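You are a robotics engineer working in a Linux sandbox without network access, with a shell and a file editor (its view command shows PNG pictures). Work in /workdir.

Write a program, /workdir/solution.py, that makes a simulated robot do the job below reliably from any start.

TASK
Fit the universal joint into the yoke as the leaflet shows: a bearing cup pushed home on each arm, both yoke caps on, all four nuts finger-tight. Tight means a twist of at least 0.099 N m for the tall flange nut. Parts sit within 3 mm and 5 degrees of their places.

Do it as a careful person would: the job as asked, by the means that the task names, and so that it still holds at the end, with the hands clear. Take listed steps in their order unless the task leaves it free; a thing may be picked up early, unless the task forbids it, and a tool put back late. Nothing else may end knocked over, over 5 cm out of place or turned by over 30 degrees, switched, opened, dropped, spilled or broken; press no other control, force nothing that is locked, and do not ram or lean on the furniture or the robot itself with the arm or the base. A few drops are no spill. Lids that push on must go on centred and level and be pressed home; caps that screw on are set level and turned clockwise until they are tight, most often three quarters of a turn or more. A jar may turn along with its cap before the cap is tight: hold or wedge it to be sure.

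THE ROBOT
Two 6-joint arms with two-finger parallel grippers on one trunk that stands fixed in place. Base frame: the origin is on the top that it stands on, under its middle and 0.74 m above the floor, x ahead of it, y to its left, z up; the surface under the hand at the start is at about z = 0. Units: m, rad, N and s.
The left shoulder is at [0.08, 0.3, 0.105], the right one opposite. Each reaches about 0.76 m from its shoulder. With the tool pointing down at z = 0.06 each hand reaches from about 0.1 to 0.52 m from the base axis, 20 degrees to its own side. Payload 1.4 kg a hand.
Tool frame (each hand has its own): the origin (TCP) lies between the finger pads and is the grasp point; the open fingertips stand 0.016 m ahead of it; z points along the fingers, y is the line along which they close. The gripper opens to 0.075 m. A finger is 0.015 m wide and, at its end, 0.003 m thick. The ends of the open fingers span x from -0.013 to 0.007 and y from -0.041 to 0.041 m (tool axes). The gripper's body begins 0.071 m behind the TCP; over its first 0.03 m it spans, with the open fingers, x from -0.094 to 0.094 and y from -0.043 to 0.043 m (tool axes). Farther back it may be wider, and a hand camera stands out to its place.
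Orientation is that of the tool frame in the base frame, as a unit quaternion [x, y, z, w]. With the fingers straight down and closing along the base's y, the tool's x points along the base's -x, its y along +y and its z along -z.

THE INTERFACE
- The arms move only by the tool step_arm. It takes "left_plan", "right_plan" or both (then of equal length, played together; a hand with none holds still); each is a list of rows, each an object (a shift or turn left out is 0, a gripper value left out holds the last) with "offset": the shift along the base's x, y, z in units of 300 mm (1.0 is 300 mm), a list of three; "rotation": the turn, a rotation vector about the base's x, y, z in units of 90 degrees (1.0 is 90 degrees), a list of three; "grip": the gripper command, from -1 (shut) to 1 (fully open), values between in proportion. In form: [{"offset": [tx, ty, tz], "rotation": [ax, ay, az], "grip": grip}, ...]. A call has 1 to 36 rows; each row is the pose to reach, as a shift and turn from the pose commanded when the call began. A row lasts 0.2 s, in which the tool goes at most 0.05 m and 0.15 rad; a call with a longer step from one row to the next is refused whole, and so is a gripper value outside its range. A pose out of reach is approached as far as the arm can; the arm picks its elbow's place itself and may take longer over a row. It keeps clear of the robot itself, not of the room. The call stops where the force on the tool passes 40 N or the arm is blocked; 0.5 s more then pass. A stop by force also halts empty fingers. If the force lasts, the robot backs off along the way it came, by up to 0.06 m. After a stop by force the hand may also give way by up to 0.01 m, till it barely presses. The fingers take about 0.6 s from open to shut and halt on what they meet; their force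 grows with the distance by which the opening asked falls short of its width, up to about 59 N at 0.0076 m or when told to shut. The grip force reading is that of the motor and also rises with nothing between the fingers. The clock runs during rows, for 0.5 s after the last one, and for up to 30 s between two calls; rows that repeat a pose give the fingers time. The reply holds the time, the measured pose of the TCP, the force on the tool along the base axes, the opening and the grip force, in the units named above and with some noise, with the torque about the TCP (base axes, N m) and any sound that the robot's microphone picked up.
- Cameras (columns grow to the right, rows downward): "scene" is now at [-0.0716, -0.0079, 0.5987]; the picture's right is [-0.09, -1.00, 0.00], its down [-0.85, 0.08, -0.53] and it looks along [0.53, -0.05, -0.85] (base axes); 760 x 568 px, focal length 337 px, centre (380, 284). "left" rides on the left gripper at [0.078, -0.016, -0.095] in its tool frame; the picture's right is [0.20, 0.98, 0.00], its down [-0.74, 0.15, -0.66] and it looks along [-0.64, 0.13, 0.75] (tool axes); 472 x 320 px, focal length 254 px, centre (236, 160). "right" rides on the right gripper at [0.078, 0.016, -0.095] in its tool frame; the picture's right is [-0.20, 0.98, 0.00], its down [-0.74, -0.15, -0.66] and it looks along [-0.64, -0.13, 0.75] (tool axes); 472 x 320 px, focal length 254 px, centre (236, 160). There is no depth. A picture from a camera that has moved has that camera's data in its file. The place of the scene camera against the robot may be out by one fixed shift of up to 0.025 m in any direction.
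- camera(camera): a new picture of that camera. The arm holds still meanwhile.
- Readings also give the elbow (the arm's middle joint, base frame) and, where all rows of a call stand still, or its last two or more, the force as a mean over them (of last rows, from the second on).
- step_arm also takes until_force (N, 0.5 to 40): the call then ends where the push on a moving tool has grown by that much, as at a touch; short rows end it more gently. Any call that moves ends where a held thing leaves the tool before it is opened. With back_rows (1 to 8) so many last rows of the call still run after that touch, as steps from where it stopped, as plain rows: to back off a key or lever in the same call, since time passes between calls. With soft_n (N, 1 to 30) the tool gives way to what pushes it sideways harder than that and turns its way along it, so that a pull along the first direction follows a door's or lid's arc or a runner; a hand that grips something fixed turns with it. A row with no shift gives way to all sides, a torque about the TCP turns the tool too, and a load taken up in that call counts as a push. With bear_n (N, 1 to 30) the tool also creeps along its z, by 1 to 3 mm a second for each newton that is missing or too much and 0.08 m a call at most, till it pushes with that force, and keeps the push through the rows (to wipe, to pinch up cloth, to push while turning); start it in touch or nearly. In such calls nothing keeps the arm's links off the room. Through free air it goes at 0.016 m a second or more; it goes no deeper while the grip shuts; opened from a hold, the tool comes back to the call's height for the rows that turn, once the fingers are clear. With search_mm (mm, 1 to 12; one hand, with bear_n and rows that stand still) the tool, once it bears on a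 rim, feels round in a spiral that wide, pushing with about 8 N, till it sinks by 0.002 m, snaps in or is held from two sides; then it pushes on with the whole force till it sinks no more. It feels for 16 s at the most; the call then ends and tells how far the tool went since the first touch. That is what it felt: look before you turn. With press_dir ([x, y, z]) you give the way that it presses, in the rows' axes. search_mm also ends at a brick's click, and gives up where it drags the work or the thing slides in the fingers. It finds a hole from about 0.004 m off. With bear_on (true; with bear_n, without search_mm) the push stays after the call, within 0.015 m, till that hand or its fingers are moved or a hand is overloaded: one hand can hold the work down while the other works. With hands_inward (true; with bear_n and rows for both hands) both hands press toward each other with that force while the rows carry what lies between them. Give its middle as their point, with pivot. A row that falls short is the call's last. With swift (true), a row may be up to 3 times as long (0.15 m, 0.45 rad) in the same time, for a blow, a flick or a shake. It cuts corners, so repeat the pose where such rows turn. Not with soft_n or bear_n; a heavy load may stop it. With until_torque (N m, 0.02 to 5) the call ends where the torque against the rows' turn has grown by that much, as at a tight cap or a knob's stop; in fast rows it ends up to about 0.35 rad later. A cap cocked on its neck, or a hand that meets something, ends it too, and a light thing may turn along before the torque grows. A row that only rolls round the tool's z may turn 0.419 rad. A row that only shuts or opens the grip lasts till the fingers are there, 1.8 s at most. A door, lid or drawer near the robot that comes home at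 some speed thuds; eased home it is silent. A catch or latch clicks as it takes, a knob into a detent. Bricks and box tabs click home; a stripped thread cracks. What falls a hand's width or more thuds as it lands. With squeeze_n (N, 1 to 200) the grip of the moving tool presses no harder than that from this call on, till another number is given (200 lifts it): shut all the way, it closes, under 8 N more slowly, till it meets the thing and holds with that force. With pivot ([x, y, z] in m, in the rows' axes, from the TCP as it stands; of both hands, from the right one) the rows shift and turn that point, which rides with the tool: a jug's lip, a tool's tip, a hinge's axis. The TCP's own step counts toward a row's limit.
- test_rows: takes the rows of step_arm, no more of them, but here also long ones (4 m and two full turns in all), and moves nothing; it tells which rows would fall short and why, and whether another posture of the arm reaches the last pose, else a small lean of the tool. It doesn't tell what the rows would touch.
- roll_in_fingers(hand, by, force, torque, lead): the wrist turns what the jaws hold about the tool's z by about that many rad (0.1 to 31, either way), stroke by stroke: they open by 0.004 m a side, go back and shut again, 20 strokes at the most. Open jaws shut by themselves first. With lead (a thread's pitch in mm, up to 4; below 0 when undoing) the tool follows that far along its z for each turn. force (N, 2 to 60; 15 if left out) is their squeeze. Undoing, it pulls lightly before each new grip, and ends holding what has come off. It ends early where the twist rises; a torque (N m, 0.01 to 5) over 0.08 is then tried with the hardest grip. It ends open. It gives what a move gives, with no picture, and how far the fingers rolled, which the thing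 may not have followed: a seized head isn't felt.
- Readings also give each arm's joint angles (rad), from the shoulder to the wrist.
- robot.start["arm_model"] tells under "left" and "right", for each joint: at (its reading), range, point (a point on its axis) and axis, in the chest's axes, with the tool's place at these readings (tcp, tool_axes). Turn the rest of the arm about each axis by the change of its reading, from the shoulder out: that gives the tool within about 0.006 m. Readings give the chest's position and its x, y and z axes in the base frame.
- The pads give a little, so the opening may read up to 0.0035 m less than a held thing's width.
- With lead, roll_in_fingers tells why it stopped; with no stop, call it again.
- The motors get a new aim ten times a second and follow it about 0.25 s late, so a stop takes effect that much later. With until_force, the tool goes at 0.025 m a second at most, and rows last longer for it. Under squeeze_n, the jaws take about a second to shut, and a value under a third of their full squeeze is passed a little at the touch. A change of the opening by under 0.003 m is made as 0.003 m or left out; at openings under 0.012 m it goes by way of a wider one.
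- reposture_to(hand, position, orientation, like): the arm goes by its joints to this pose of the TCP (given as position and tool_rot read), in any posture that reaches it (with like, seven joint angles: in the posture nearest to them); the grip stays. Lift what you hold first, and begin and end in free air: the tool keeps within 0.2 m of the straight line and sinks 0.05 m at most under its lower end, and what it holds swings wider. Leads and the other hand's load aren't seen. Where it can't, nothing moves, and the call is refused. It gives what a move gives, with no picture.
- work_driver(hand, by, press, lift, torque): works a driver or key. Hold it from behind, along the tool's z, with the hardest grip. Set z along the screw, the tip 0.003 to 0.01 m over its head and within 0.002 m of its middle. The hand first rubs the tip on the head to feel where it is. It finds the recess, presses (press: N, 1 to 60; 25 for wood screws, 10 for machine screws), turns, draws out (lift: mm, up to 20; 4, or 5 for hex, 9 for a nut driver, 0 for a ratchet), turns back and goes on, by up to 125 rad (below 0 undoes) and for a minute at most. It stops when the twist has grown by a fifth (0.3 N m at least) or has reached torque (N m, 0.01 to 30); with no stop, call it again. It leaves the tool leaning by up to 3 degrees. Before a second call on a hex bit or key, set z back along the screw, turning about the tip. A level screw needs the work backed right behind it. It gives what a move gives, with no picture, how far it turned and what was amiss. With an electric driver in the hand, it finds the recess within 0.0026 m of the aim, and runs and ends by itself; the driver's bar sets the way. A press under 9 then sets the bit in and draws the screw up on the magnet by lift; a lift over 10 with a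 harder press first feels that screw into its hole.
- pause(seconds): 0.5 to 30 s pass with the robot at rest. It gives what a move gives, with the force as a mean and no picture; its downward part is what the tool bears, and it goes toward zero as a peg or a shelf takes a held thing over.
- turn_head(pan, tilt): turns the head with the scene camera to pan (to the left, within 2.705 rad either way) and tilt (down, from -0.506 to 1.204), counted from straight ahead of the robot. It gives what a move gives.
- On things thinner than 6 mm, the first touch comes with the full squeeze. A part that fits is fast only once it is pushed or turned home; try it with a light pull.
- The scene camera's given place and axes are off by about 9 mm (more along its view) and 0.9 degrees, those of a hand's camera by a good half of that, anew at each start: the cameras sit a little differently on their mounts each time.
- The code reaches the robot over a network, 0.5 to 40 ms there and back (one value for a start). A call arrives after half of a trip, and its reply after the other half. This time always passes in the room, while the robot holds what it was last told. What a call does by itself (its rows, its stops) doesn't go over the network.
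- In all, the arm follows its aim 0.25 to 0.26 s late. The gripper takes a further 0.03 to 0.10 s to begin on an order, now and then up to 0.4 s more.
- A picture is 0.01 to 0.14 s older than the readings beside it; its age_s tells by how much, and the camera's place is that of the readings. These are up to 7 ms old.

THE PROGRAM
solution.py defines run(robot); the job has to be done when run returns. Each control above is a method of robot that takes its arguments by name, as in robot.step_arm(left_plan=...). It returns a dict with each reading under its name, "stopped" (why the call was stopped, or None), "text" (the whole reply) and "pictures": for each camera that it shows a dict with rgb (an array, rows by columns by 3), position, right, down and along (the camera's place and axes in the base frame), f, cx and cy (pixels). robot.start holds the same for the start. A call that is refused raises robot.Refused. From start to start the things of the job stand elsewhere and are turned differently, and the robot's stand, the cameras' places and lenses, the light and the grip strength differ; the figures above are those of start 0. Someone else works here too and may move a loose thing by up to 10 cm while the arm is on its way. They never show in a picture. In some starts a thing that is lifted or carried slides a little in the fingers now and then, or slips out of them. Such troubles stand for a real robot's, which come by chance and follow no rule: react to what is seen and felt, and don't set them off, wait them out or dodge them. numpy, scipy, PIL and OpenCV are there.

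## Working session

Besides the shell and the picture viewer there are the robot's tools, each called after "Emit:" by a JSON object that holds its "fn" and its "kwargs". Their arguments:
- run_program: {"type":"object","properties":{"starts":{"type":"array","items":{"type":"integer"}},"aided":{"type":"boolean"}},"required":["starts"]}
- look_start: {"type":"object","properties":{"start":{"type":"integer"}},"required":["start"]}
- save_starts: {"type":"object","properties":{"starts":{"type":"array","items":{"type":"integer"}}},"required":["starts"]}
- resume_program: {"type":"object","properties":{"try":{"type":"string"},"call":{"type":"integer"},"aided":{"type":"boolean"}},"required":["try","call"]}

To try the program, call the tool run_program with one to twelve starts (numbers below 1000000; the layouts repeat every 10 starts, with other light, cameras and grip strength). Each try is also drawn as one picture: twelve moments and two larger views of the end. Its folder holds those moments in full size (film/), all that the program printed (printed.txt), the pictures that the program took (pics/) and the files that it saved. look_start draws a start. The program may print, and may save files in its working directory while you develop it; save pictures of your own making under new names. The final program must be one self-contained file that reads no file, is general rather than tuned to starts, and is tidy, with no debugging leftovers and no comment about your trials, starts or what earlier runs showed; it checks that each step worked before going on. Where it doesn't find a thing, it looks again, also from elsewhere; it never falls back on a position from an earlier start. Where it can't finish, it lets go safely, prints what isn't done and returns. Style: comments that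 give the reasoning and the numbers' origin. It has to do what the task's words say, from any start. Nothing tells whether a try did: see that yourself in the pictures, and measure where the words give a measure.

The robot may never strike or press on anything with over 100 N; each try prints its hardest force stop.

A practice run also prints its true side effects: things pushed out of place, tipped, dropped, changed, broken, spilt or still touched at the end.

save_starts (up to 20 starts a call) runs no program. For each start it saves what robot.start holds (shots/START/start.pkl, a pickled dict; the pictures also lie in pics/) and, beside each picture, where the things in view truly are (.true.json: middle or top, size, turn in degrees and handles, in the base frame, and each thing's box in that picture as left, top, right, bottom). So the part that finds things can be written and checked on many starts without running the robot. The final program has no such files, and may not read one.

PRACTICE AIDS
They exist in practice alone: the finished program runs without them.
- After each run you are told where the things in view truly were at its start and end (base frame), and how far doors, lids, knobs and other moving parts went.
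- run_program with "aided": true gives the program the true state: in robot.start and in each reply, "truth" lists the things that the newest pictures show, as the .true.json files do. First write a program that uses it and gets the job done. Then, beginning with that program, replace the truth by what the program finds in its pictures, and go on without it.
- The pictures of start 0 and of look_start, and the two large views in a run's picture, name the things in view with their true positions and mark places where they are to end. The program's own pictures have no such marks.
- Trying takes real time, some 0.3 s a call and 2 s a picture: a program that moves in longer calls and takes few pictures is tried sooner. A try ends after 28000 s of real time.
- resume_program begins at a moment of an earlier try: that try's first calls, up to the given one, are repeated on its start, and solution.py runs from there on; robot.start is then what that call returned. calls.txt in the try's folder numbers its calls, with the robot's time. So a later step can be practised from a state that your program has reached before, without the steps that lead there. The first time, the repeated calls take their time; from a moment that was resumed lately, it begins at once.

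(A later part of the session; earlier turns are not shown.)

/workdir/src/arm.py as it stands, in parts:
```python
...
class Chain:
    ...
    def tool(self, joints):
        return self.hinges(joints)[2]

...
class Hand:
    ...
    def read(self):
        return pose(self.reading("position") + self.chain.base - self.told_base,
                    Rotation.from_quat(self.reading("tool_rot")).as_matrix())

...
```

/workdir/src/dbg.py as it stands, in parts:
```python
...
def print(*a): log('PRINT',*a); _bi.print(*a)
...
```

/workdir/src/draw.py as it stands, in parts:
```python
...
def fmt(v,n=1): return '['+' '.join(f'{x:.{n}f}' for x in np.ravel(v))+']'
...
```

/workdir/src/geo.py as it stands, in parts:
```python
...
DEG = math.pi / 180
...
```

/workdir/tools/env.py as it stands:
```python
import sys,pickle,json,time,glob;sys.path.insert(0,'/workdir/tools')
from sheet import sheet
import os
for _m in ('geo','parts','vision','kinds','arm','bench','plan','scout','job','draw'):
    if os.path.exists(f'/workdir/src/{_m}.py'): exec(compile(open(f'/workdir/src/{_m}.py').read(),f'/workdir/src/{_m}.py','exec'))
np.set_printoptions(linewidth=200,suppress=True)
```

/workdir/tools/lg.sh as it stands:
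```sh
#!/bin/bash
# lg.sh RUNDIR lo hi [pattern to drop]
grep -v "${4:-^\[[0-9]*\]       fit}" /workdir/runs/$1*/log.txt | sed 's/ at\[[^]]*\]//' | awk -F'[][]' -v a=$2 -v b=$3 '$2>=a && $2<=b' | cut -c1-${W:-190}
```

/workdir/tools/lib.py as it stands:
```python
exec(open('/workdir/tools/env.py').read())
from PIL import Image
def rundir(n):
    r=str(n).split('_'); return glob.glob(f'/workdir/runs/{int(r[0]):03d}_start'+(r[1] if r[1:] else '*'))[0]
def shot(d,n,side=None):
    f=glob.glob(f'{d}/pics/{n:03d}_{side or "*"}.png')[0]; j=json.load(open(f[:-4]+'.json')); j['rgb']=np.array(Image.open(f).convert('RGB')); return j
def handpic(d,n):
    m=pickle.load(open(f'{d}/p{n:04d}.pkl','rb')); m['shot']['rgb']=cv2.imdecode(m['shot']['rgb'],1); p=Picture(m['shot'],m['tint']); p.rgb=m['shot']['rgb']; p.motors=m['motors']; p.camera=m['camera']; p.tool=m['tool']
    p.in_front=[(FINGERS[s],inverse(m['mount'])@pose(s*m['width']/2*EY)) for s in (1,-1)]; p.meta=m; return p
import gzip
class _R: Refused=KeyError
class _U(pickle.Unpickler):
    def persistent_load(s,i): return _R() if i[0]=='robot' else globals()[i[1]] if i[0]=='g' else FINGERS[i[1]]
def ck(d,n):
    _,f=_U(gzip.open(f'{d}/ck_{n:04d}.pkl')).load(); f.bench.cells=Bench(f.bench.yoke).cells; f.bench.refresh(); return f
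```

View /workdir/v/a.png

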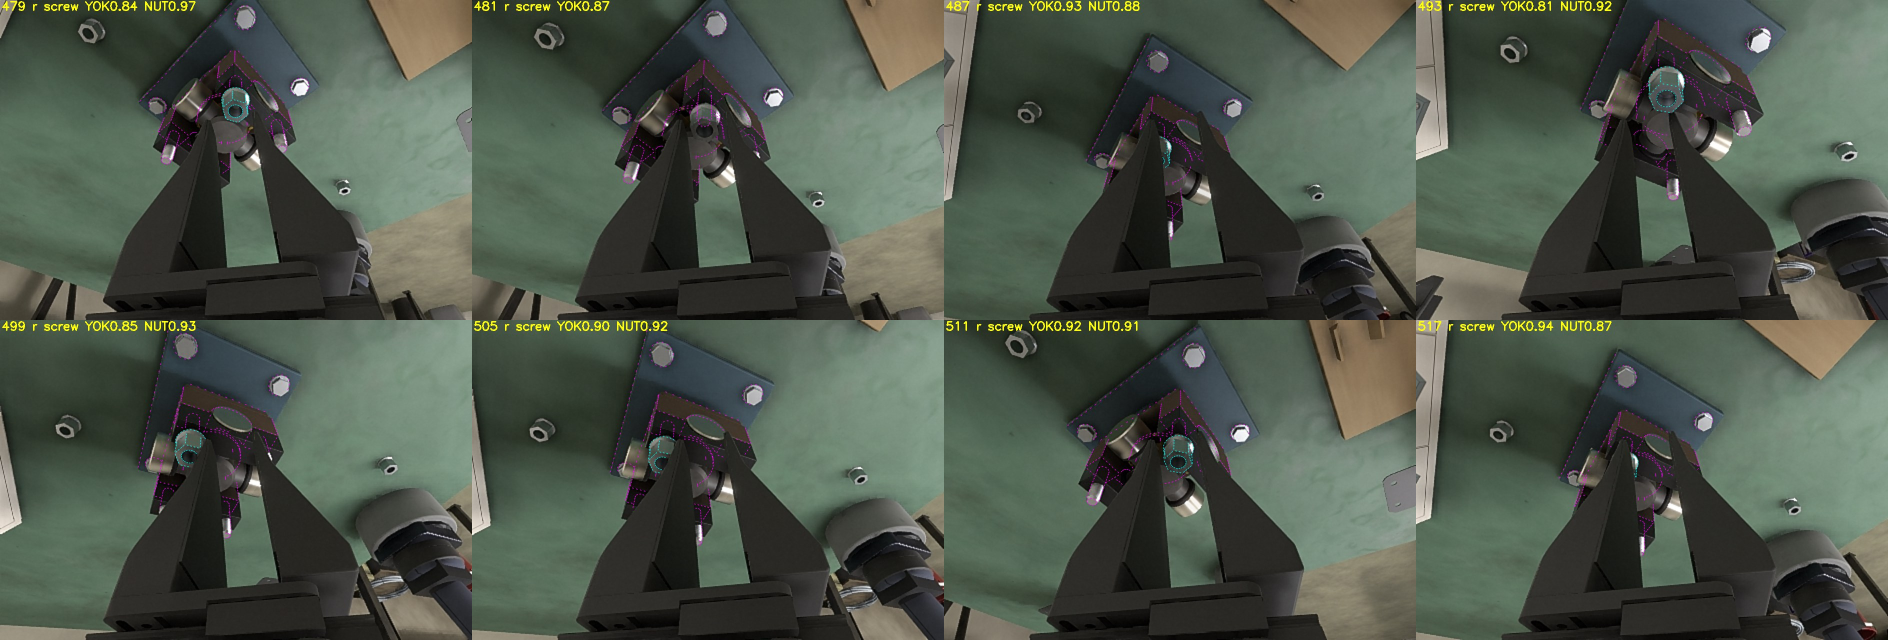

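```bash
cd /workdir && ls runs/033_start14 | grep -v "^[dpmc][0-9k]" ; sed -n '483,490p' runs/033_start14/calls.txt | cut -c1-400; python3 - <<'EOF'
exec(open('/workdir/tools/lib.py').read())
d=rundir('33_14')
for n in (479,481,487,493,511,517,526,532):
    p=handpic(d,n); print(n,fmt(p.tool[:3,3]*1e3),fmt(p.tool[:3,2],3),fmt(p.motors/DEG))
EOF
grep -h "turn \|open_to 0 " runs/033_start19/log.txt | sed 's/ at\[[^]]*\]//' | awk -F'[][]' '$2>=500' | head -70 | cut -c1-170
```

```text
calls.txt
film
film.png
log.txt
pics
printed.txt
solution.py
483 862.6 s step_arm
484 866.1 s step_arm
485 867.4 s step_arm
486 869.8 s step_arm
487 869.8 s camera
488 871.6 s step_arm
489 873.1 s step_arm
490 877.1 s step_arm
479 [292.5 -67.6 132.4] [-0.001 0.001 -1.000] [50.6 10.1 91.5 78.7 -0.6 -98.2]
481 [292.2 -68.7 113.5] [-0.001 -0.008 -1.000] [50.4 10.1 96.0 74.6 -0.6 -98.7]
487 [291.4 -87.5 116.1] [0.001 -0.083 -0.997] [49.9 12.6 93.3 78.3 2.6 -83.5]
493 [290.8 -48.4 105.9] [-0.010 0.089 -0.996] [51.6 12.9 93.6 70.1 -4.0 -78.7]
511 [292.6 -69.9 110.9] [0.003 -0.003 -1.000] [49.7 8.7 98.3 73.2 -0.0 -107.1]
517 [287.3 -86.7 116.4] [0.004 -0.081 -0.997] [50.6 11.9 93.9 77.8 2.4 -80.9]
526 [291.8 -68.7 113.6] [-0.002 -0.007 -1.000] [50.0 14.8 90.4 75.5 -0.4 -69.5]
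532 [287.3 -85.8 115.4] [-0.012 -0.077 -0.997] [49.7 14.2 91.3 78.3 1.7 -69.2]
[610]    open_to 0 ->  (0.0s) w=12.2 g=26.9 F=[-2.2, -1.8, -0.4] M=[0.03, 0.02, 0.01]
[635]    open_to 0 ->  (0.0s) w=12.4 g=16.7 F=[-2.3, -2.0, 0.1] M=[-0.02, -0.1, 0.03]
[636]    turn None by 164 w=12.4 g=16.7 F=[2.4, 0.8, 5.7] M=[-0.11, -0.05, 0.03]
[641]    open_to 0 ->  (0.0s) w=6.6 g=32.3 F=[-21.7, 14.0, 19.0] M=[0.22, -0.13, -0.08]
[642]    turn stopped in row 3 (right hand): the held thing left the tool; the commanded pose is now the measured one by 29 w=0.0 g=39.1 F=[3.9, 2.4, 1.1] M=[0.02, 0.08, 
[647]    open_to 0 ->  (0.0s) w=0.0 g=3.6 F=[-8.5, -6.5, -2.7] M=[0.01, -0.06, 0.05]
[648]    turn None by 204 w=0.0 g=3.3 F=[0.5, -0.2, 0.0] M=[-0.06, -0.01, 0.05]
[653]    open_to 0 ->  (0.0s) w=0.0 g=32.9 F=[-6.8, -2.0, 8.7] M=[0.02, 0.16, 0.0]
[654]    turn out of reach by 135 w=0.0 g=32.5 F=[4.5, 2.3, 1.0] M=[-0.04, 0.05, 0.03]
[659]    open_to 0 ->  (0.0s) w=12.4 g=16.5 F=[-3.0, -1.8, 0.3] M=[0.05, -0.06, 0.04]
[660]    turn None by 207 w=12.4 g=17.2 F=[2.2, 0.4, 3.4] M=[-0.16, -0.01, -0.01]
[665]    open_to 0 ->  (0.0s) w=0.0 g=23.7 F=[-10.2, 4.6, 0.3] M=[0.21, 0.03, -0.01]
[666]    turn stopped in row 3 (right hand): the torque grew by the amount asked; the commanded pose is now the measured one by 42 w=0.0 g=24.3 F=[7.4, 0.8, 3.1] M=[0.04,
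[680]    open_to 0 ->  (0.0s) w=12.4 g=17.3 F=[-0.9, 0.5, 2.5] M=[-0.04, -0.09, -0.01]
[681]    turn None by 137 w=12.4 g=17.9 F=[2.6, -0.4, 6.4] M=[-0.08, -0.06, -0.01]
[686]    open_to 0 ->  (0.0s) w=12.6 g=16.3 F=[0.5, -0.6, 0.3] M=[-0.03, 0.0, 0.0]
[687]    turn None by 123 w=12.4 g=17.0 F=[0.2, -0.9, 3.4] M=[-0.04, -0.05, 0.06]
[692]    open_to 0 ->  (0.0s) w=14.1 g=16.8 F=[-1.6, -1.4, -0.6] M=[-0.03, 0.0, 0.03]
[693]    turn None by 123 w=13.9 g=16.7 F=[3.3, -1.4, 8.4] M=[0.01, -0.07, 0.05]
[698]    open_to 0 ->  (0.0s) w=12.4 g=16.4 F=[0.5, 1.1, 0.5] M=[-0.06, -0.06, -0.02]
[699]    turn None by 125 w=12.4 g=17.9 F=[2.5, -2.1, 9.3] M=[-0.07, -0.02, 0.03]
[704]    open_to 0 ->  (0.0s) w=12.4 g=17.0 F=[-4.5, -2.9, 0.2] M=[0.04, -0.04, -0.03]
[705]    turn None by 124 w=12.4 g=17.1 F=[-1.1, -4.0, 5.9] M=[0.02, -0.06, 0.03]
[710]    open_to 0 ->  (0.0s) w=12.4 g=16.4 F=[1.8, -0.1, 0.8] M=[0.04, -0.02, -0.03]
[711]    turn None by 123 w=12.4 g=18.1 F=[2.9, -0.4, 6.7] M=[-0.1, -0.13, 0.02]
[716]    open_to 0 ->  (0.0s) w=14.1 g=16.5 F=[3.6, 2.2, 1.6] M=[-0.04, 0.05, -0.02]
[717]    turn None by 124 w=14.1 g=16.6 F=[2.8, -2.4, 8.0] M=[-0.07, -0.1, 0.03]
[722]    open_to 0 ->  (0.0s) w=12.7 g=16.6 F=[-4.2, -2.8, 0.8] M=[0.07, -0.18, -0.01]
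[723]    turn None by 207 w=12.7 g=17.3 F=[1.3, 1.9, 2.0] M=[-0.02, -0.14, 0.01]
[728]    open_to 0 ->  (0.0s) w=12.4 g=17.5 F=[-1.6, -1.0, -0.5] M=[0.01, -0.08, 0.0]
[729]    turn None by 192 w=12.4 g=17.7 F=[2.7, -1.4, 4.8] M=[-0.02, -0.11, 0.05]
[734]    open_to 0 ->  (0.0s) w=12.3 g=18.4 F=[3.6, 2.3, 1.2] M=[-0.07, 0.08, -0.01]
[735]    turn None by 136 w=12.3 g=18.0 F=[2.2, -0.7, 6.3] M=[-0.1, -0.1, 0.0]
[740]    open_to 0 ->  (0.0s) w=14.1 g=17.1 F=[-5.0, -2.0, 0.4] M=[0.0, -0.06, -0.07]
[741]    turn None by 124 w=14.1 g=17.8 F=[-2.5, -2.0, 0.9] M=[-0.07, -0.05, 0.0]
[746]    open_to 0 ->  (0.0s) w=12.4 g=16.7 F=[-4.8, -3.8, 0.2] M=[0.12, -0.02, 0.02]
[747]    turn None by 124 w=12.4 g=16.8 F=[1.5, -3.8, 9.5] M=[0.07, -0.09, 0.03]
[752]    open_to 0 ->  (0.0s) w=13.9 g=16.9 F=[-2.7, -2.4, -0.1] M=[-0.01, -0.05, -0.02]
[753]    turn None by 110 w=12.4 g=19.2 F=[-2.4, -3.4, 1.2] M=[0.06, -0.13, 0.01]
[758]    open_to 0 ->  (0.0s) w=12.4 g=17.3 F=[1.8, -0.8, 0.0] M=[-0.03, -0.01, 0.02]
[759]    turn None by 123 w=12.4 g=17.3 F=[-0.7, -1.2, 3.2] M=[-0.09, -0.09, 0.01]
[764]    open_to 0 ->  (0.0s) w=13.3 g=15.0 F=[-0.5, -0.7, -0.6] M=[0.05, 0.05, 0.01]
[765]    turn None by 125 w=12.3 g=17.8 F=[0.7, -3.6, 5.1] M=[0.03, -0.09, -0.01]
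[770]    open_to 0 ->  (0.0s) w=12.4 g=16.9 F=[2.8, 1.4, -0.6] M=[-0.12, 0.03, 0.03]
[771]    turn None by 123 w=12.4 g=16.7 F=[3.4, -2.5, 7.9] M=[-0.03, 0.0, 0.06]
[776]    open_to 0 ->  (0.0s) w=13.9 g=19.6 F=[-0.6, -0.5, 0.0] M=[0.07, 0.01, -0.01]
[777]    turn None by 124 w=13.9 g=19.8 F=[3.3, -1.3, 1.9] M=[0.02, -0.08, 0.06]
[782]    open_to 0 ->  (0.0s) w=13.5 g=21.1 F=[5.1, 2.0, 2.7] M=[0.05, 0.11, 0.02]
[783]    turn None by 110 w=13.7 g=18.8 F=[3.1, -0.7, 3.1] M=[0.02, -0.01, 0.04]
[788]    open_to 0 ->  (0.0s) w=14.1 g=17.8 F=[-4.4, -4.0, 0.5] M=[0.05, 0.01, -0.02]
[789]    turn stopped in row 7 (right hand): the torque grew by the amount asked; the commanded pose is now the measured one by 27 w=12.6 g=19.8 F=[-4.0, -1.4, 0.2] M=[-0
[794]    open_to 0 ->  (0.0s) w=12.4 g=17.4 F=[-0.2, -0.2, -0.5] M=[-0.01, -0.01, 0.0]
[795]    turn stopped in row 3 (right hand): the torque grew by the amount asked; the commanded pose is now the measured one by 3 w=12.4 g=17.8 F=[2.9, 1.0, 1.0] M=[-0.01
[810]    open_to 0 ->  (0.0s) w=12.2 g=28.5 F=[-0.3, 0.1, 0.1] M=[0.01, 0.01, 0.02]
[837]    open_to 0 ->  (0.0s) w=12.4 g=16.6 F=[-2.2, -3.0, 0.0] M=[0.08, -0.05, 0.04]
[838]    turn None by 208 w=12.4 g=16.1 F=[2.3, 1.1, 6.0] M=[-0.14, -0.03, 0.03]
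[843]    open_to 0 ->  (0.0s) w=0.0 g=29.3 F=[0.5, -5.0, 5.7] M=[-0.01, -0.05, 0.0]
[844]    turn None by 165 w=0.0 g=28.4 F=[2.2, 1.5, 0.6] M=[-0.04, -0.01, 0.0]
[849]    open_to 0 ->  (0.0s) w=0.0 g=26.0 F=[-8.0, -11.0, 3.5] M=[0.03, -0.1, 0.0]
[850]    turn None by 178 w=0.0 g=26.3 F=[-2.8, -1.3, -2.3] M=[0.03, -0.04, 0.04]
[855]    open_to 0 ->  (0.0s) w=0.0 g=31.2 F=[-0.5, 0.2, -1.8] M=[0.0, -0.01, -0.01]
[856]    turn None by 193 w=0.0 g=31.1 F=[4.5, -1.7, 4.4] M=[-0.08, -0.01, 0.04]
[861]    open_to 0 ->  (0.0s) w=0.0 g=7.2 F=[-3.0, -2.0, -1.1] M=[0.0, 0.03, -0.06]
[862]    turn None by 181 w=0.0 g=7.5 F=[2.8, 2.8, 3.2] M=[-0.08, -0.01, 0.05]
[867]    open_to 0 ->  (0.0s) w=0.0 g=14.3 F=[-5.7, -3.7, -0.8] M=[-0.1, 0.02, -0.08]
[868]    turn None by 178 w=0.0 g=14.3 F=[3.9, 3.4, 1.4] M=[-0.05, -0.01, 0.03]
[873]    open_to 0 ->  (0.0s) w=0.0 g=38.7 F=[-11.8, -8.1, 9.5] M=[0.22, -0.02, 0.0]
[874]    turn out of reach by 143 w=0.0 g=39.4 F=[5.1, 3.5, 0.9] M=[-0.01, -0.04, 0.06]
[879]    open_to 0 ->  (0.0s) w=12.4 g=16.2 F=[2.8, 4.0, 2.5] M=[-0.06, 0.0, 0.03]
[880]    turn None by 163 w=12.4 g=16.3 F=[2.4, -0.5, 5.8] M=[-0.05, -0.11, -0.02]
```

```bash
cd /workdir && grep -n "PRINT" runs/033_start19/log.txt runs/033_start14/log.txt | cut -c1-150; grep "> achieve" runs/033_start19/log.txt; tools/lg.sh 033_start14 1266 1310 xxx
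```

```text
runs/033_start19/log.txt:1528:[515] PRINT Working on the second cap: the second cap does not go in.
runs/033_start19/log.txt:1895:[670] PRINT Working on the first nut: the first nut does not go down.
runs/033_start19/log.txt:2481:[1056] PRINT Working on the third nut: the third nut does not go down.
runs/033_start19/log.txt:2546:[1101] PRINT Working on the third nut: the third nut does not go down.
runs/033_start19/log.txt:2734:[1211] PRINT Working on the fourth nut: the yoke does not show from here.
runs/033_start19/log.txt:2763:[1220] PRINT Working on the fourth nut: the yoke does not show from here.
runs/033_start19/log.txt:3039:[1366] PRINT Working on the fourth nut: the fourth nut does not go down.
runs/033_start19/log.txt:3196:[1478] PRINT Working on the fourth nut: a straight move is out of reach.
runs/033_start19/log.txt:3277:[1532] PRINT Working on the fourth nut: the fourth nut does not go down.
runs/033_start19/log.txt:3360:[1567] PRINT The joint is fitted and the nuts are tight.
runs/033_start14/log.txt:901:[347] PRINT Working on the first cap: the cap is no longer where it was.
runs/033_start14/log.txt:1303:[518] PRINT Working on the first nut: the first nut does not go down.
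runs/033_start14/log.txt:1376:[569] PRINT Working on the first nut: the first nut does not go down.
runs/033_start14/log.txt:1721:[760] PRINT Working on the second nut: the second nut does not go down.
runs/033_start14/log.txt:1945:[866] PRINT Working on the second nut: the second nut does not go down.
runs/033_start14/log.txt:2063:[919] PRINT Working on the second nut: the second nut does not go down.
runs/033_start14/log.txt:2172:[967] PRINT Working on the second nut: the second nut does not go down.
runs/033_start14/log.txt:2276:[1013] PRINT Working on the second nut: the second nut does not go down.
runs/033_start14/log.txt:2692:[1187] PRINT Working on the third nut: the third nut does not go down.
runs/033_start14/log.txt:2818:[1245] PRINT Working on the third nut: the third nut does not go down.
runs/033_start14/log.txt:2941:[1289] PRINT Working on the fourth nut: the yoke does not show from here.
runs/033_start14/log.txt:2974:[1298] PRINT Working on the fourth nut: the yoke does not show from here.
runs/033_start14/log.txt:3237:[1399] PRINT Working on the fourth nut: the fourth nut does not go down.
runs/033_start14/log.txt:3371:[1460] PRINT Working on the fourth nut: the fourth nut does not go down.
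runs/033_start14/log.txt:3480:[1508] PRINT Working on the fourth nut: the fourth nut does not go down.
runs/033_start14/log.txt:3691:[1596] PRINT The joint is fitted and the nuts are tight.
[5] > achieve the spider t=9.2 real=11
[78] > achieve the cup of the first saddle t=167.4 real=146
[120] > achieve the cup of the second saddle t=233.2 real=211
[213] > achieve the cup of the first free arm t=397.4 real=370
[274] > achieve the cup of the second free arm t=522.7 real=494
[322] > achieve the cup of the first saddle t=603.7 real=570
[324] > achieve the cup of the second saddle t=606.0 real=573
[326] > achieve the cup of the first free arm t=608.3 real=575
[328] > achieve the first cap t=610.6 real=578
[393] > achieve the second cap t=704.7 real=674
[602] > achieve the first nut t=1071.3 real=1058
[799] > achieve the second nut t=1367.7 real=1315
[979] > achieve the third nut t=1677.4 real=1606
[1182] > achieve the fourth nut t=1996.4 real=1918
[1561] > achieve the cup of the first free arm t=2710.1 real=2780
[1564] > achieve the cup of the second free arm t=2712.9 real=2784
[1266]     step_arm None ['stops so far: 2, the hardest at 40 N']
[1266]    glide ->  (0.0s) miss[1.4 -0.3 -1.1 -0.1 -0.2 -0.0] w=21.8 g=0.1 F=[0.8, 0.2, -2.3] M=[0.0, 0.0, -0.01]
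[1266] > achieve the fourth nut t=2190.3 real=2058
[1266] > pick t=2190.3 real=2058
[1266] > visit [136.8 -438.2 8.0] t=2190.3 real=2058
[1267]     step_arm None ['stops so far: 2, the hardest at 40 N']
[1267]    open_to 0.0750 ->  (0.0s) w=74.9 g=0.0 F=[0.3, 0.3, -1.8] M=[-0.01, 0.0, 0.02]
[1268]     step_arm None ['stops so far: 2, the hardest at 40 N']
[1268]    travel ->  (0.5s) right miss[1.1 -1.3 0.4 0.4 0.0 0.3] q=[-33 -7 130 67 12 -52] w=74.9 g=0.0 F=[-1.7, 2.5, 0.9] M=[0.02, 0.01, 0.01]
[1269] > take_in  [136.8 -438.2 8.0] t=2197.9 real=2068
[1269]    identify  [135.3 -438.8 8.0] -> nut[133.3 -440.4 6.5 0.0 0.0 9.6] truth [3 3 0] y-141.0 t0 (4.0s) 
[1269] < take_in 
[1269]    find nut [269.1 -35.4 0.0] -> nut[133.3 -440.4 6.5 0.0 0.0 9.6] truth [3 3 0] y-141.0 t0 (4.9s) 
[1269]    pick nut[133.3 -440.4 6.5 0.0 0.0 9.6] truth [3 3 0] y-141.0 t0 -> Choice(0.7 right w=0.013000000000000001 short=None grasp[-1.0 0.0 14.5 0.0 160.0 0.0]) (0.1s) 
[1270]     step_arm None ['stops so far: 2, the hardest at 40 N']
[1270]    open_to 0.0270 ->  (0.0s) w=27.0 g=0.0 F=[-0.9, 0.5, 0.0] M=[-0.02, 0.0, 0.0]
[1271]     step_arm None ['stops so far: 2, the hardest at 40 N']
[1271]    travel ->  (0.2s) right miss[-1.3 1.2 0.4 0.0 0.5 -0.5] q=[-67 -25 139 62 -19 -75] w=27.0 g=0.1 F=[0.4, -2.1, 1.3] M=[-0.01, 0.03, -0.05]
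[1272] > confirm  nut[133.3 -440.4 6.5 0.0 0.0 9.6] truth [3 3 0] y-141.0 t0 t=2207.9 real=2082
[1272]    identify  [133.3 -440.4 6.5] -> nut[136.1 -441.1 6.5 0.0 0.0 9.4] truth [-0 4 0] y-141.0 t0 (3.7s) 
[1272]       fit NUT 0.98 n79 [2.8 -0.8 -0.6 -0.1 -0.4 -0.3]
[1272]       locate merit 1.56
[1272]    relocate -> [136.2 -441.1 5.9 -0.1 -0.4 9.3] (0.1s) truth [-0 4 1] y-141.0 t0
[1273]     step_arm None ['stops so far: 2, the hardest at 40 N']
[1273]    glide ->  (0.0s) miss[-0.9 -0.3 0.2 0.2 -0.0 0.3] w=27.0 g=0.0 F=[0.1, -2.2, 1.6] M=[0.03, 0.03, -0.05]
[1274]       fit NUT 1.00 n79 [0.0 0.2 -0.7 -0.1 -0.3 -0.3]
[1274]       locate merit 1.60
[1274]    relocate -> [136.2 -440.9 5.8 -0.1 -0.3 9.0] (0.2s) truth [-0 4 1] y-141.0 t0
[1275]     step_arm None ['stops so far: 2, the hardest at 40 N']
[1275]    glide ->  (0.0s) miss[0.8 0.5 1.0 -0.0 -0.2 0.4] w=27.0 g=0.1 F=[-1.5, -0.8, 2.1] M=[0.01, 0.0, 0.05]
[1276]       fit NUT 0.95 n79 [0.3 0.3 -0.6 -0.1 -0.3 -0.2]
[1276]       locate merit 1.53
[1276]    relocate -> [136.5 -440.6 5.9 -0.1 -0.3 8.8] (0.2s) truth [-0 3 1] y-141.0 t0
[1277]     step_arm None ['stops so far: 2, the hardest at 40 N']
[1277]    glide ->  (0.0s) miss[0.3 -0.2 0.4 0.0 -0.2 -0.1] w=27.0 g=0.0 F=[0.0, -0.4, 1.2] M=[0.02, 0.0, -0.02]
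[1278]       fit NUT 0.93 n79 [-0.1 0.0 -0.9 -0.1 -0.3 0.0]
[1278]       locate merit 1.51
[1278]    relocate -> [136.4 -440.6 5.6 -0.1 -0.3 8.8] (0.2s) truth [-0 3 1] y-141.0 t0
[1279]     step_arm None ['stops so far: 2, the hardest at 40 N']
[1279]    open_to 0 ->  (0.0s) w=12.2 g=28.9 F=[0.4, 0.0, 0.4] M=[0.01, 0.0, -0.01]
[1280]     step_arm None ['stops so far: 2, the hardest at 40 N']
[1280]    glide ->  (0.0s) miss[0.9 -0.5 -2.0 0.1 0.0 0.1] w=12.2 g=29.1 F=[-0.8, 0.3, -2.2] M=[-0.04, -0.01, 0.0]
[1280] > put t=2219.9 real=2099
[1281]       fit NUT 0.89 n65 [-0.3 -0.1 0.2 -0.0 -0.3 -0.0]
[1281]    watch ->  (0.1s) UNTIED held[1.2 -0.1 -0.2 0.1 -0.0 -0.0] off seat[438.7 -157.4 -60.2] truth [-1 3 1] y-141.0 t0
[1281]    put -> Choice(0.3 right w=None short=0.0  place[0.0 0.0 0.0 0.0 0.0 120.0]) (0.0s) 
[1281] > insert Choice(0.3 right w=None short=0.0  place[0.0 0.0 0.0 0.0 0.0 120.0]) t=2219.9 real=2100
[1282]     step_arm None ['stops so far: 2, the hardest at 40 N']
[1282]    travel ->  (0.4s) right miss[-2.1 -0.3 1.0 -0.3 0.3 -0.1] q=[52 14 87 61 7 20] w=12.2 g=29.2 F=[-2.1, -3.6, -1.5] M=[0.01, 0.04, 0.01]
[1282] > line_up Choice(0.3 right w=None short=0.0  place[0.0 0.0 0.0 0.0 0.0 120.0]) [0.0 0.0 0.7] [5.3 -0.1 13.8 0.0 -160.0 -0.1] t=2226.3 real=2108
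[1283]       fit YOKE 1.00 n24 [-0.1 -0.4 -0.4 0.4 0.1 0.0]
[1283]       fit YOKE 1.00 n24 [-0.1 -0.4 -0.4 0.4 0.1 0.0]
[1283]       fit NUT 0.96 n65 [-0.3 -0.2 0.2 -0.2 -0.0 0.0]
[1283]    watch ->  (0.3s) UNTIED held[1.5 -0.0 -0.5 0.1 0.0 -0.1] off seat[0.5 -2.5 17.2] truth [-1 0 2] y-120.0 t2
[1284]     step_arm None ['stops so far: 2, the hardest at 40 N']
[1284]    glide ->  (0.0s) miss[0.5 0.4 -0.3 -0.0 -0.1 -0.3] w=12.2 g=28.6 F=[0.5, 1.9, 1.5] M=[-0.03, 0.06, 0.04]
[1285]       fit YOKE 0.81 n26 [0.8 -1.9 0.0 0.4 0.2 0.0]
[1285]       fit YOKE 0.81 n26 [0.8 -1.9 0.1 0.4 0.2 0.0]
[1285]       fit NUT 0.97 n65 [-0.1 -0.1 0.1 -0.1 -0.1 0.0]
[1285]    watch ->  (0.3s) UNTIED held[1.6 -0.0 -0.7 0.2 -0.0 -0.1] off seat[-0.3 0.4 12.6] truth [-2 2 1] y-120.0 t1
[1286]     step_arm None ['stops so far: 2, the hardest at 40 N']
[1286]    glide ->  (0.0s) miss[0.8 -0.2 0.4 -0.1 -0.1 -0.0] w=12.2 g=28.7 F=[0.1, 0.5, 1.5] M=[-0.02, 0.05, -0.03]
[1287]       fit YOKE 0.89 n27 [1.0 -1.9 -2.4 0.5 0.2 0.1]
[1287]       fit YOKE 0.84 n24 [1.1 -1.9 -0.1 0.5 0.2 0.1]
[1287]       fit NUT 0.97 n65 [-0.1 -0.1 0.1 -0.1 -0.1 -0.0]
[1287]    watch ->  (0.3s) UNTIED held[1.6 -0.0 -0.8 0.1 -0.1 -0.0] off seat[0.3 0.7 11.2] truth [-3 1 1] y-120.0 t1
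[1288]     step_arm None ['stops so far: 2, the hardest at 40 N']
[1288]    glide ->  (0.0s) miss[0.0 0.0 0.0 -0.0 0.0 -0.0] w=12.2 g=28.9 F=[-0.5, 0.5, 0.7] M=[-0.02, 0.05, -0.08]
[1289]       fit YOKE 0.92 n22 [0.5 -1.5 -2.5 0.5 0.1 0.1]
[1289]       fit YOKE 0.92 n23 [0.5 -1.5 -2.4 0.4 0.1 0.1]
[1289]       fit NUT 0.96 n65 [0.0 0.0 0.0 -0.1 -0.2 0.0]
[1289]    watch ->  (0.2s) UNTIED held[1.6 -0.0 -0.8 0.1 -0.2 -0.1] off seat[-0.0 0.0 8.7] truth [-2 1 1] y-120.0 t1
[1289] PRINT Working on the fourth nut: the yoke does not show from here.
[1289] > put t=2230.5 real=2118
[1290]       fit YOKE 0.88 n24 [0.5 -1.5 -2.3 0.5 0.2 0.1]
[1290]       fit YOKE 0.88 n24 [0.5 -1.5 -2.3 0.5 0.2 0.1]
[1290]       fit NUT 0.93 n65 [0.1 0.0 -0.0 -0.1 -0.1 -0.0]
[1290]    watch ->  (0.3s) UNTIED held[1.6 -0.0 -0.7 0.1 -0.3 -0.0] off seat[-0.1 0.1 8.7] truth [-2 1 1] y-120.0 t1
[1290]    put -> Choice(0.3 right w=None short=0.0  place[0.0 0.0 0.0 0.0 0.0 180.0]) (0.0s) 
[1290] > insert Choice(0.3 right w=None short=0.0  place[0.0 0.0 0.0 0.0 0.0 180.0]) t=2230.5 real=2119
[1291]     step_arm None ['stops so far: 2, the hardest at 40 N']
[1291]    travel ->  (0.2s) right miss[0.2 1.3 -0.5 0.1 -0.0 -0.2] q=[49 16 84 64 -13 -39] w=12.2 g=28.8 F=[-0.9, 0.3, -0.6] M=[-0.03, -0.08, -0.04]
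[1291] > line_up Choice(0.3 right w=None short=0.0  place[0.0 0.0 0.0 0.0 0.0 180.0]) [0.0 0.0 0.7] [5.6 -0.0 13.3 -0.0 -160.3 -0.2] t=2233.9 real=2124
[1292]       fit YOKE 0.87 n40 [1.1 -1.4 -0.9 -0.1 0.3 -0.1]
[1292]       fit YOKE 0.85 n40 [1.1 -1.4 -0.9 -0.0 0.3 -0.1]
[1292]       fit NUT 0.92 n65 [0.0 0.3 -0.3 0.2 -0.1 -0.0]
[1292]    watch ->  (0.3s) UNTIED held[1.3 -0.0 -0.4 0.1 -0.5 -0.0] off seat[-1.6 0.2 15.3] truth [-1 1 2] y-60.0 t2
[1293]     step_arm None ['stops so far: 2, the hardest at 40 N']
[1293]    glide ->  (0.0s) miss[-0.5 -0.6 -0.3 -0.0 0.2 0.0] w=12.2 g=29.0 F=[-2.1, -1.9, -1.9] M=[-0.02, 0.0, -0.04]
[1294]       fit YOKE 0.93 n36 [1.3 -1.1 -1.1 -0.1 0.3 -0.1]
[1294]       fit YOKE 0.93 n36 [1.3 -1.1 -1.1 -0.1 0.3 -0.1]
[1294]       fit NUT 0.86 n65 [0.0 0.2 -0.1 0.1 -0.1 0.0]
[1294]    watch ->  (0.3s) UNTIED held[1.2 -0.0 -0.2 0.1 -0.6 -0.0] off seat[0.4 -0.6 12.2] truth [-1 0 2] y-60.0 t2
[1295]     step_arm None ['stops so far: 2, the hardest at 40 N']
[1295]    glide ->  (0.0s) miss[0.1 -0.6 1.0 0.0 0.2 0.1] w=12.2 g=28.8 F=[-1.7, -1.1, -0.4] M=[-0.03, 0.01, -0.01]
[1296]       fit YOKE 0.95 n35 [1.2 -0.9 -1.1 -0.1 0.3 -0.0]
[1296]       fit YOKE 0.41 n32 [1.2 -1.3 -5.7 0.1 0.0 -0.1]
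[1296]       fit NUT 0.85 n65 [0.0 0.0 -0.0 0.0 -0.1 0.0]
[1296]    watch ->  (0.2s) UNTIED held[1.2 -0.0 -0.1 0.0 -0.7 -0.0] off seat[0.6 0.0 11.7] truth [-2 0 1] y-60.0 t2
[1297]     step_arm None ['stops so far: 2, the hardest at 40 N']
[1297]    glide ->  (0.0s) miss[0.1 -0.3 -0.4 -0.1 -0.1 0.1] w=12.2 g=29.1 F=[1.5, 0.9, 0.2] M=[0.0, 0.06, 0.03]
[1298]       fit YOKE 0.85 n18 [0.4 -0.5 0.8 0.1 0.3 0.0]
[1298]       fit YOKE 0.85 n18 [0.3 -0.5 0.8 0.1 0.3 0.0]
[1298]       fit NUT 0.89 n65 [0.1 0.1 -0.1 0.0 -0.0 0.0]
[1298]    watch ->  (0.2s) UNTIED held[1.1 -0.1 -0.0 0.0 -0.7 -0.0] off seat[0.2 0.1 8.2] truth [-1 0 2] y-60.0 t2
[1298] PRINT Working on the fourth nut: the yoke does not show from here.
[1298] > put t=2238.0 real=2132
[1299]       fit YOKE 0.82 n18 [0.4 -0.5 0.9 0.1 0.3 0.0]
[1299]       fit YOKE 0.82 n18 [0.4 -0.5 0.9 0.1 0.3 0.0]
[1299]       fit NUT 0.89 n65 [0.1 0.0 -0.0 0.0 -0.0 0.0]
[1299]    watch ->  (0.2s) UNTIED held[1.1 -0.1 0.0 0.0 -0.7 -0.0] off seat[0.2 0.1 8.2] truth [-1 0 2] y-60.0 t2
[1299]    pick nut[172.0 8.0 6.5 0.0 0.0 30.0] truth [74 -10 85] y-138.0 t0 -> Choice(0.7 left w=0.013000000000000001 short=None grasp[0.5 0.9 14.5 145.6 84.0 -25.7]) (0.2s) 
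[1299]    put -> Choice(3.6 right w=None short=None  place[172.0 8.0 6.5 0.0 0.0 90.0]) (0.7s) 
[1299] > put_down Choice(3.6 right w=None short=None  place[172.0 8.0 6.5 0.0 0.0 90.0]) t=2238.0 real=2134
[1300]     step_arm None ['stops so far: 2, the hardest at 40 N']
[1300]    travel ->  (0.8s) right miss[-0.8 -1.0 -1.0 -0.3 -0.0 0.3] q=[68 5 114 42 -7 -22] w=12.2 g=28.8 F=[1.7, 3.5, 0.6] M=[-0.01, 0.03, 0.02]
[1301]       fit YOKE 0.93 n47 [-0.7 -0.8 -0.3 0.3 0.2 -0.0]
[1301]       fit YOKE 0.85 n47 [1.0 1.1 -0.3 0.1 -0.0 0.1]
[1301]       fit NUT 0.92 n65 [0.1 -0.1 0.1 -0.0 -0.1 0.1]
[1301]    watch ->  (0.2s) held[1.2 -0.1 -0.1 0.1 -0.7 -0.1] off seat[-10.3 -119.9 -58.7] truth [0 -1 1] y-60.0 t3
[1302]     step_arm None ['stops so far: 2, the hardest at 40 N']
[1302]    glide ->  (0.0s) miss[1.8 0.4 1.6 0.2 -0.2 -0.2] w=12.2 g=28.9 F=[-0.8, -0.8, 1.6] M=[-0.05, -0.03, 0.02]
[1303]     step_arm None ['stops so far: 2, the hardest at 40 N']
[1303]    glide ->  (0.0s) miss[0.3 0.4 0.3 0.1 0.1 -0.2] w=12.2 g=28.9 F=[-1.7, -4.1, 5.2] M=[-0.1, -0.02, -0.03]
[1304]     step_arm None ['stops so far: 2, the hardest at 40 N']
[1304]    press ->  (0.0s) 0.1N miss[-0.0 0.1 0.2 -0.0 -0.1 -0.1] w=12.2 g=29.1 F=[-1.2, -2.8, 2.6] M=[-0.01, -0.02, -0.02]
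[1305]     step_arm None ['stops so far: 2, the hardest at 40 N']
[1305]    open_to 0.0272 ->  (0.0s) w=27.0 g=0.1 F=[-0.6, 1.0, -0.4] M=[0.01, 0.02, 0.02]
[1306]     step_arm None ['stops so far: 2, the hardest at 40 N']
[1306]    glide ->  (0.0s) miss[-0.2 0.7 -1.6 0.1 0.3 -0.4] w=27.0 g=0.0 F=[-1.2, 0.9, -2.0] M=[0.0, -0.02, -0.06]
[1306] > pick t=2251.7 real=2149
[1306]    find nut [172.4 8.6 6.5] -> nut[172.4 8.6 6.5 0.0 0.0 89.7] truth [-0 -1 0] y-60.0 t0 (0.0s) 
[1306]    pick nut[172.4 8.6 6.5 0.0 0.0 89.7] truth [-0 -1 0] y-60.0 t0 -> Choice(0.7 left w=0.013000000000000001 short=None grasp[1.0 -0.0 14.5 -177.3 0.0 31.3]) (0.2s) 
[1306] > park t=2251.7 real=2150
[1307]     step_arm None ['stops so far: 2, the hardest at 40 N']
[1308]     step_arm None ['stops so far: 2, the hardest at 40 N']
[1308]    open_to 0.0750 ->  (0.0s) w=74.9 g=0.0 F=[-2.2, -1.8, -1.5] M=[0.02, -0.01, -0.03]
[1309]     step_arm None ['stops so far: 2, the hardest at 40 N']
[1309]    travel ->  (4.3s) right miss[0.2 0.3 -0.2 0.1 -0.2 0.7] q=[-9 25 73 81 1 -1] w=74.9 g=0.1 F=[-4.7, 0.1, -2.2] M=[0.03, -0.05, 0.03]
[1310]     step_arm None ['stops so far: 2, the hardest at 40 N']
[1310]    open_to 0.0270 ->  (0.0s) w=26.8 g=0.0 F=[-1.0, -0.6, -0.2] M=[0.01, -0.06, 0.02]
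```

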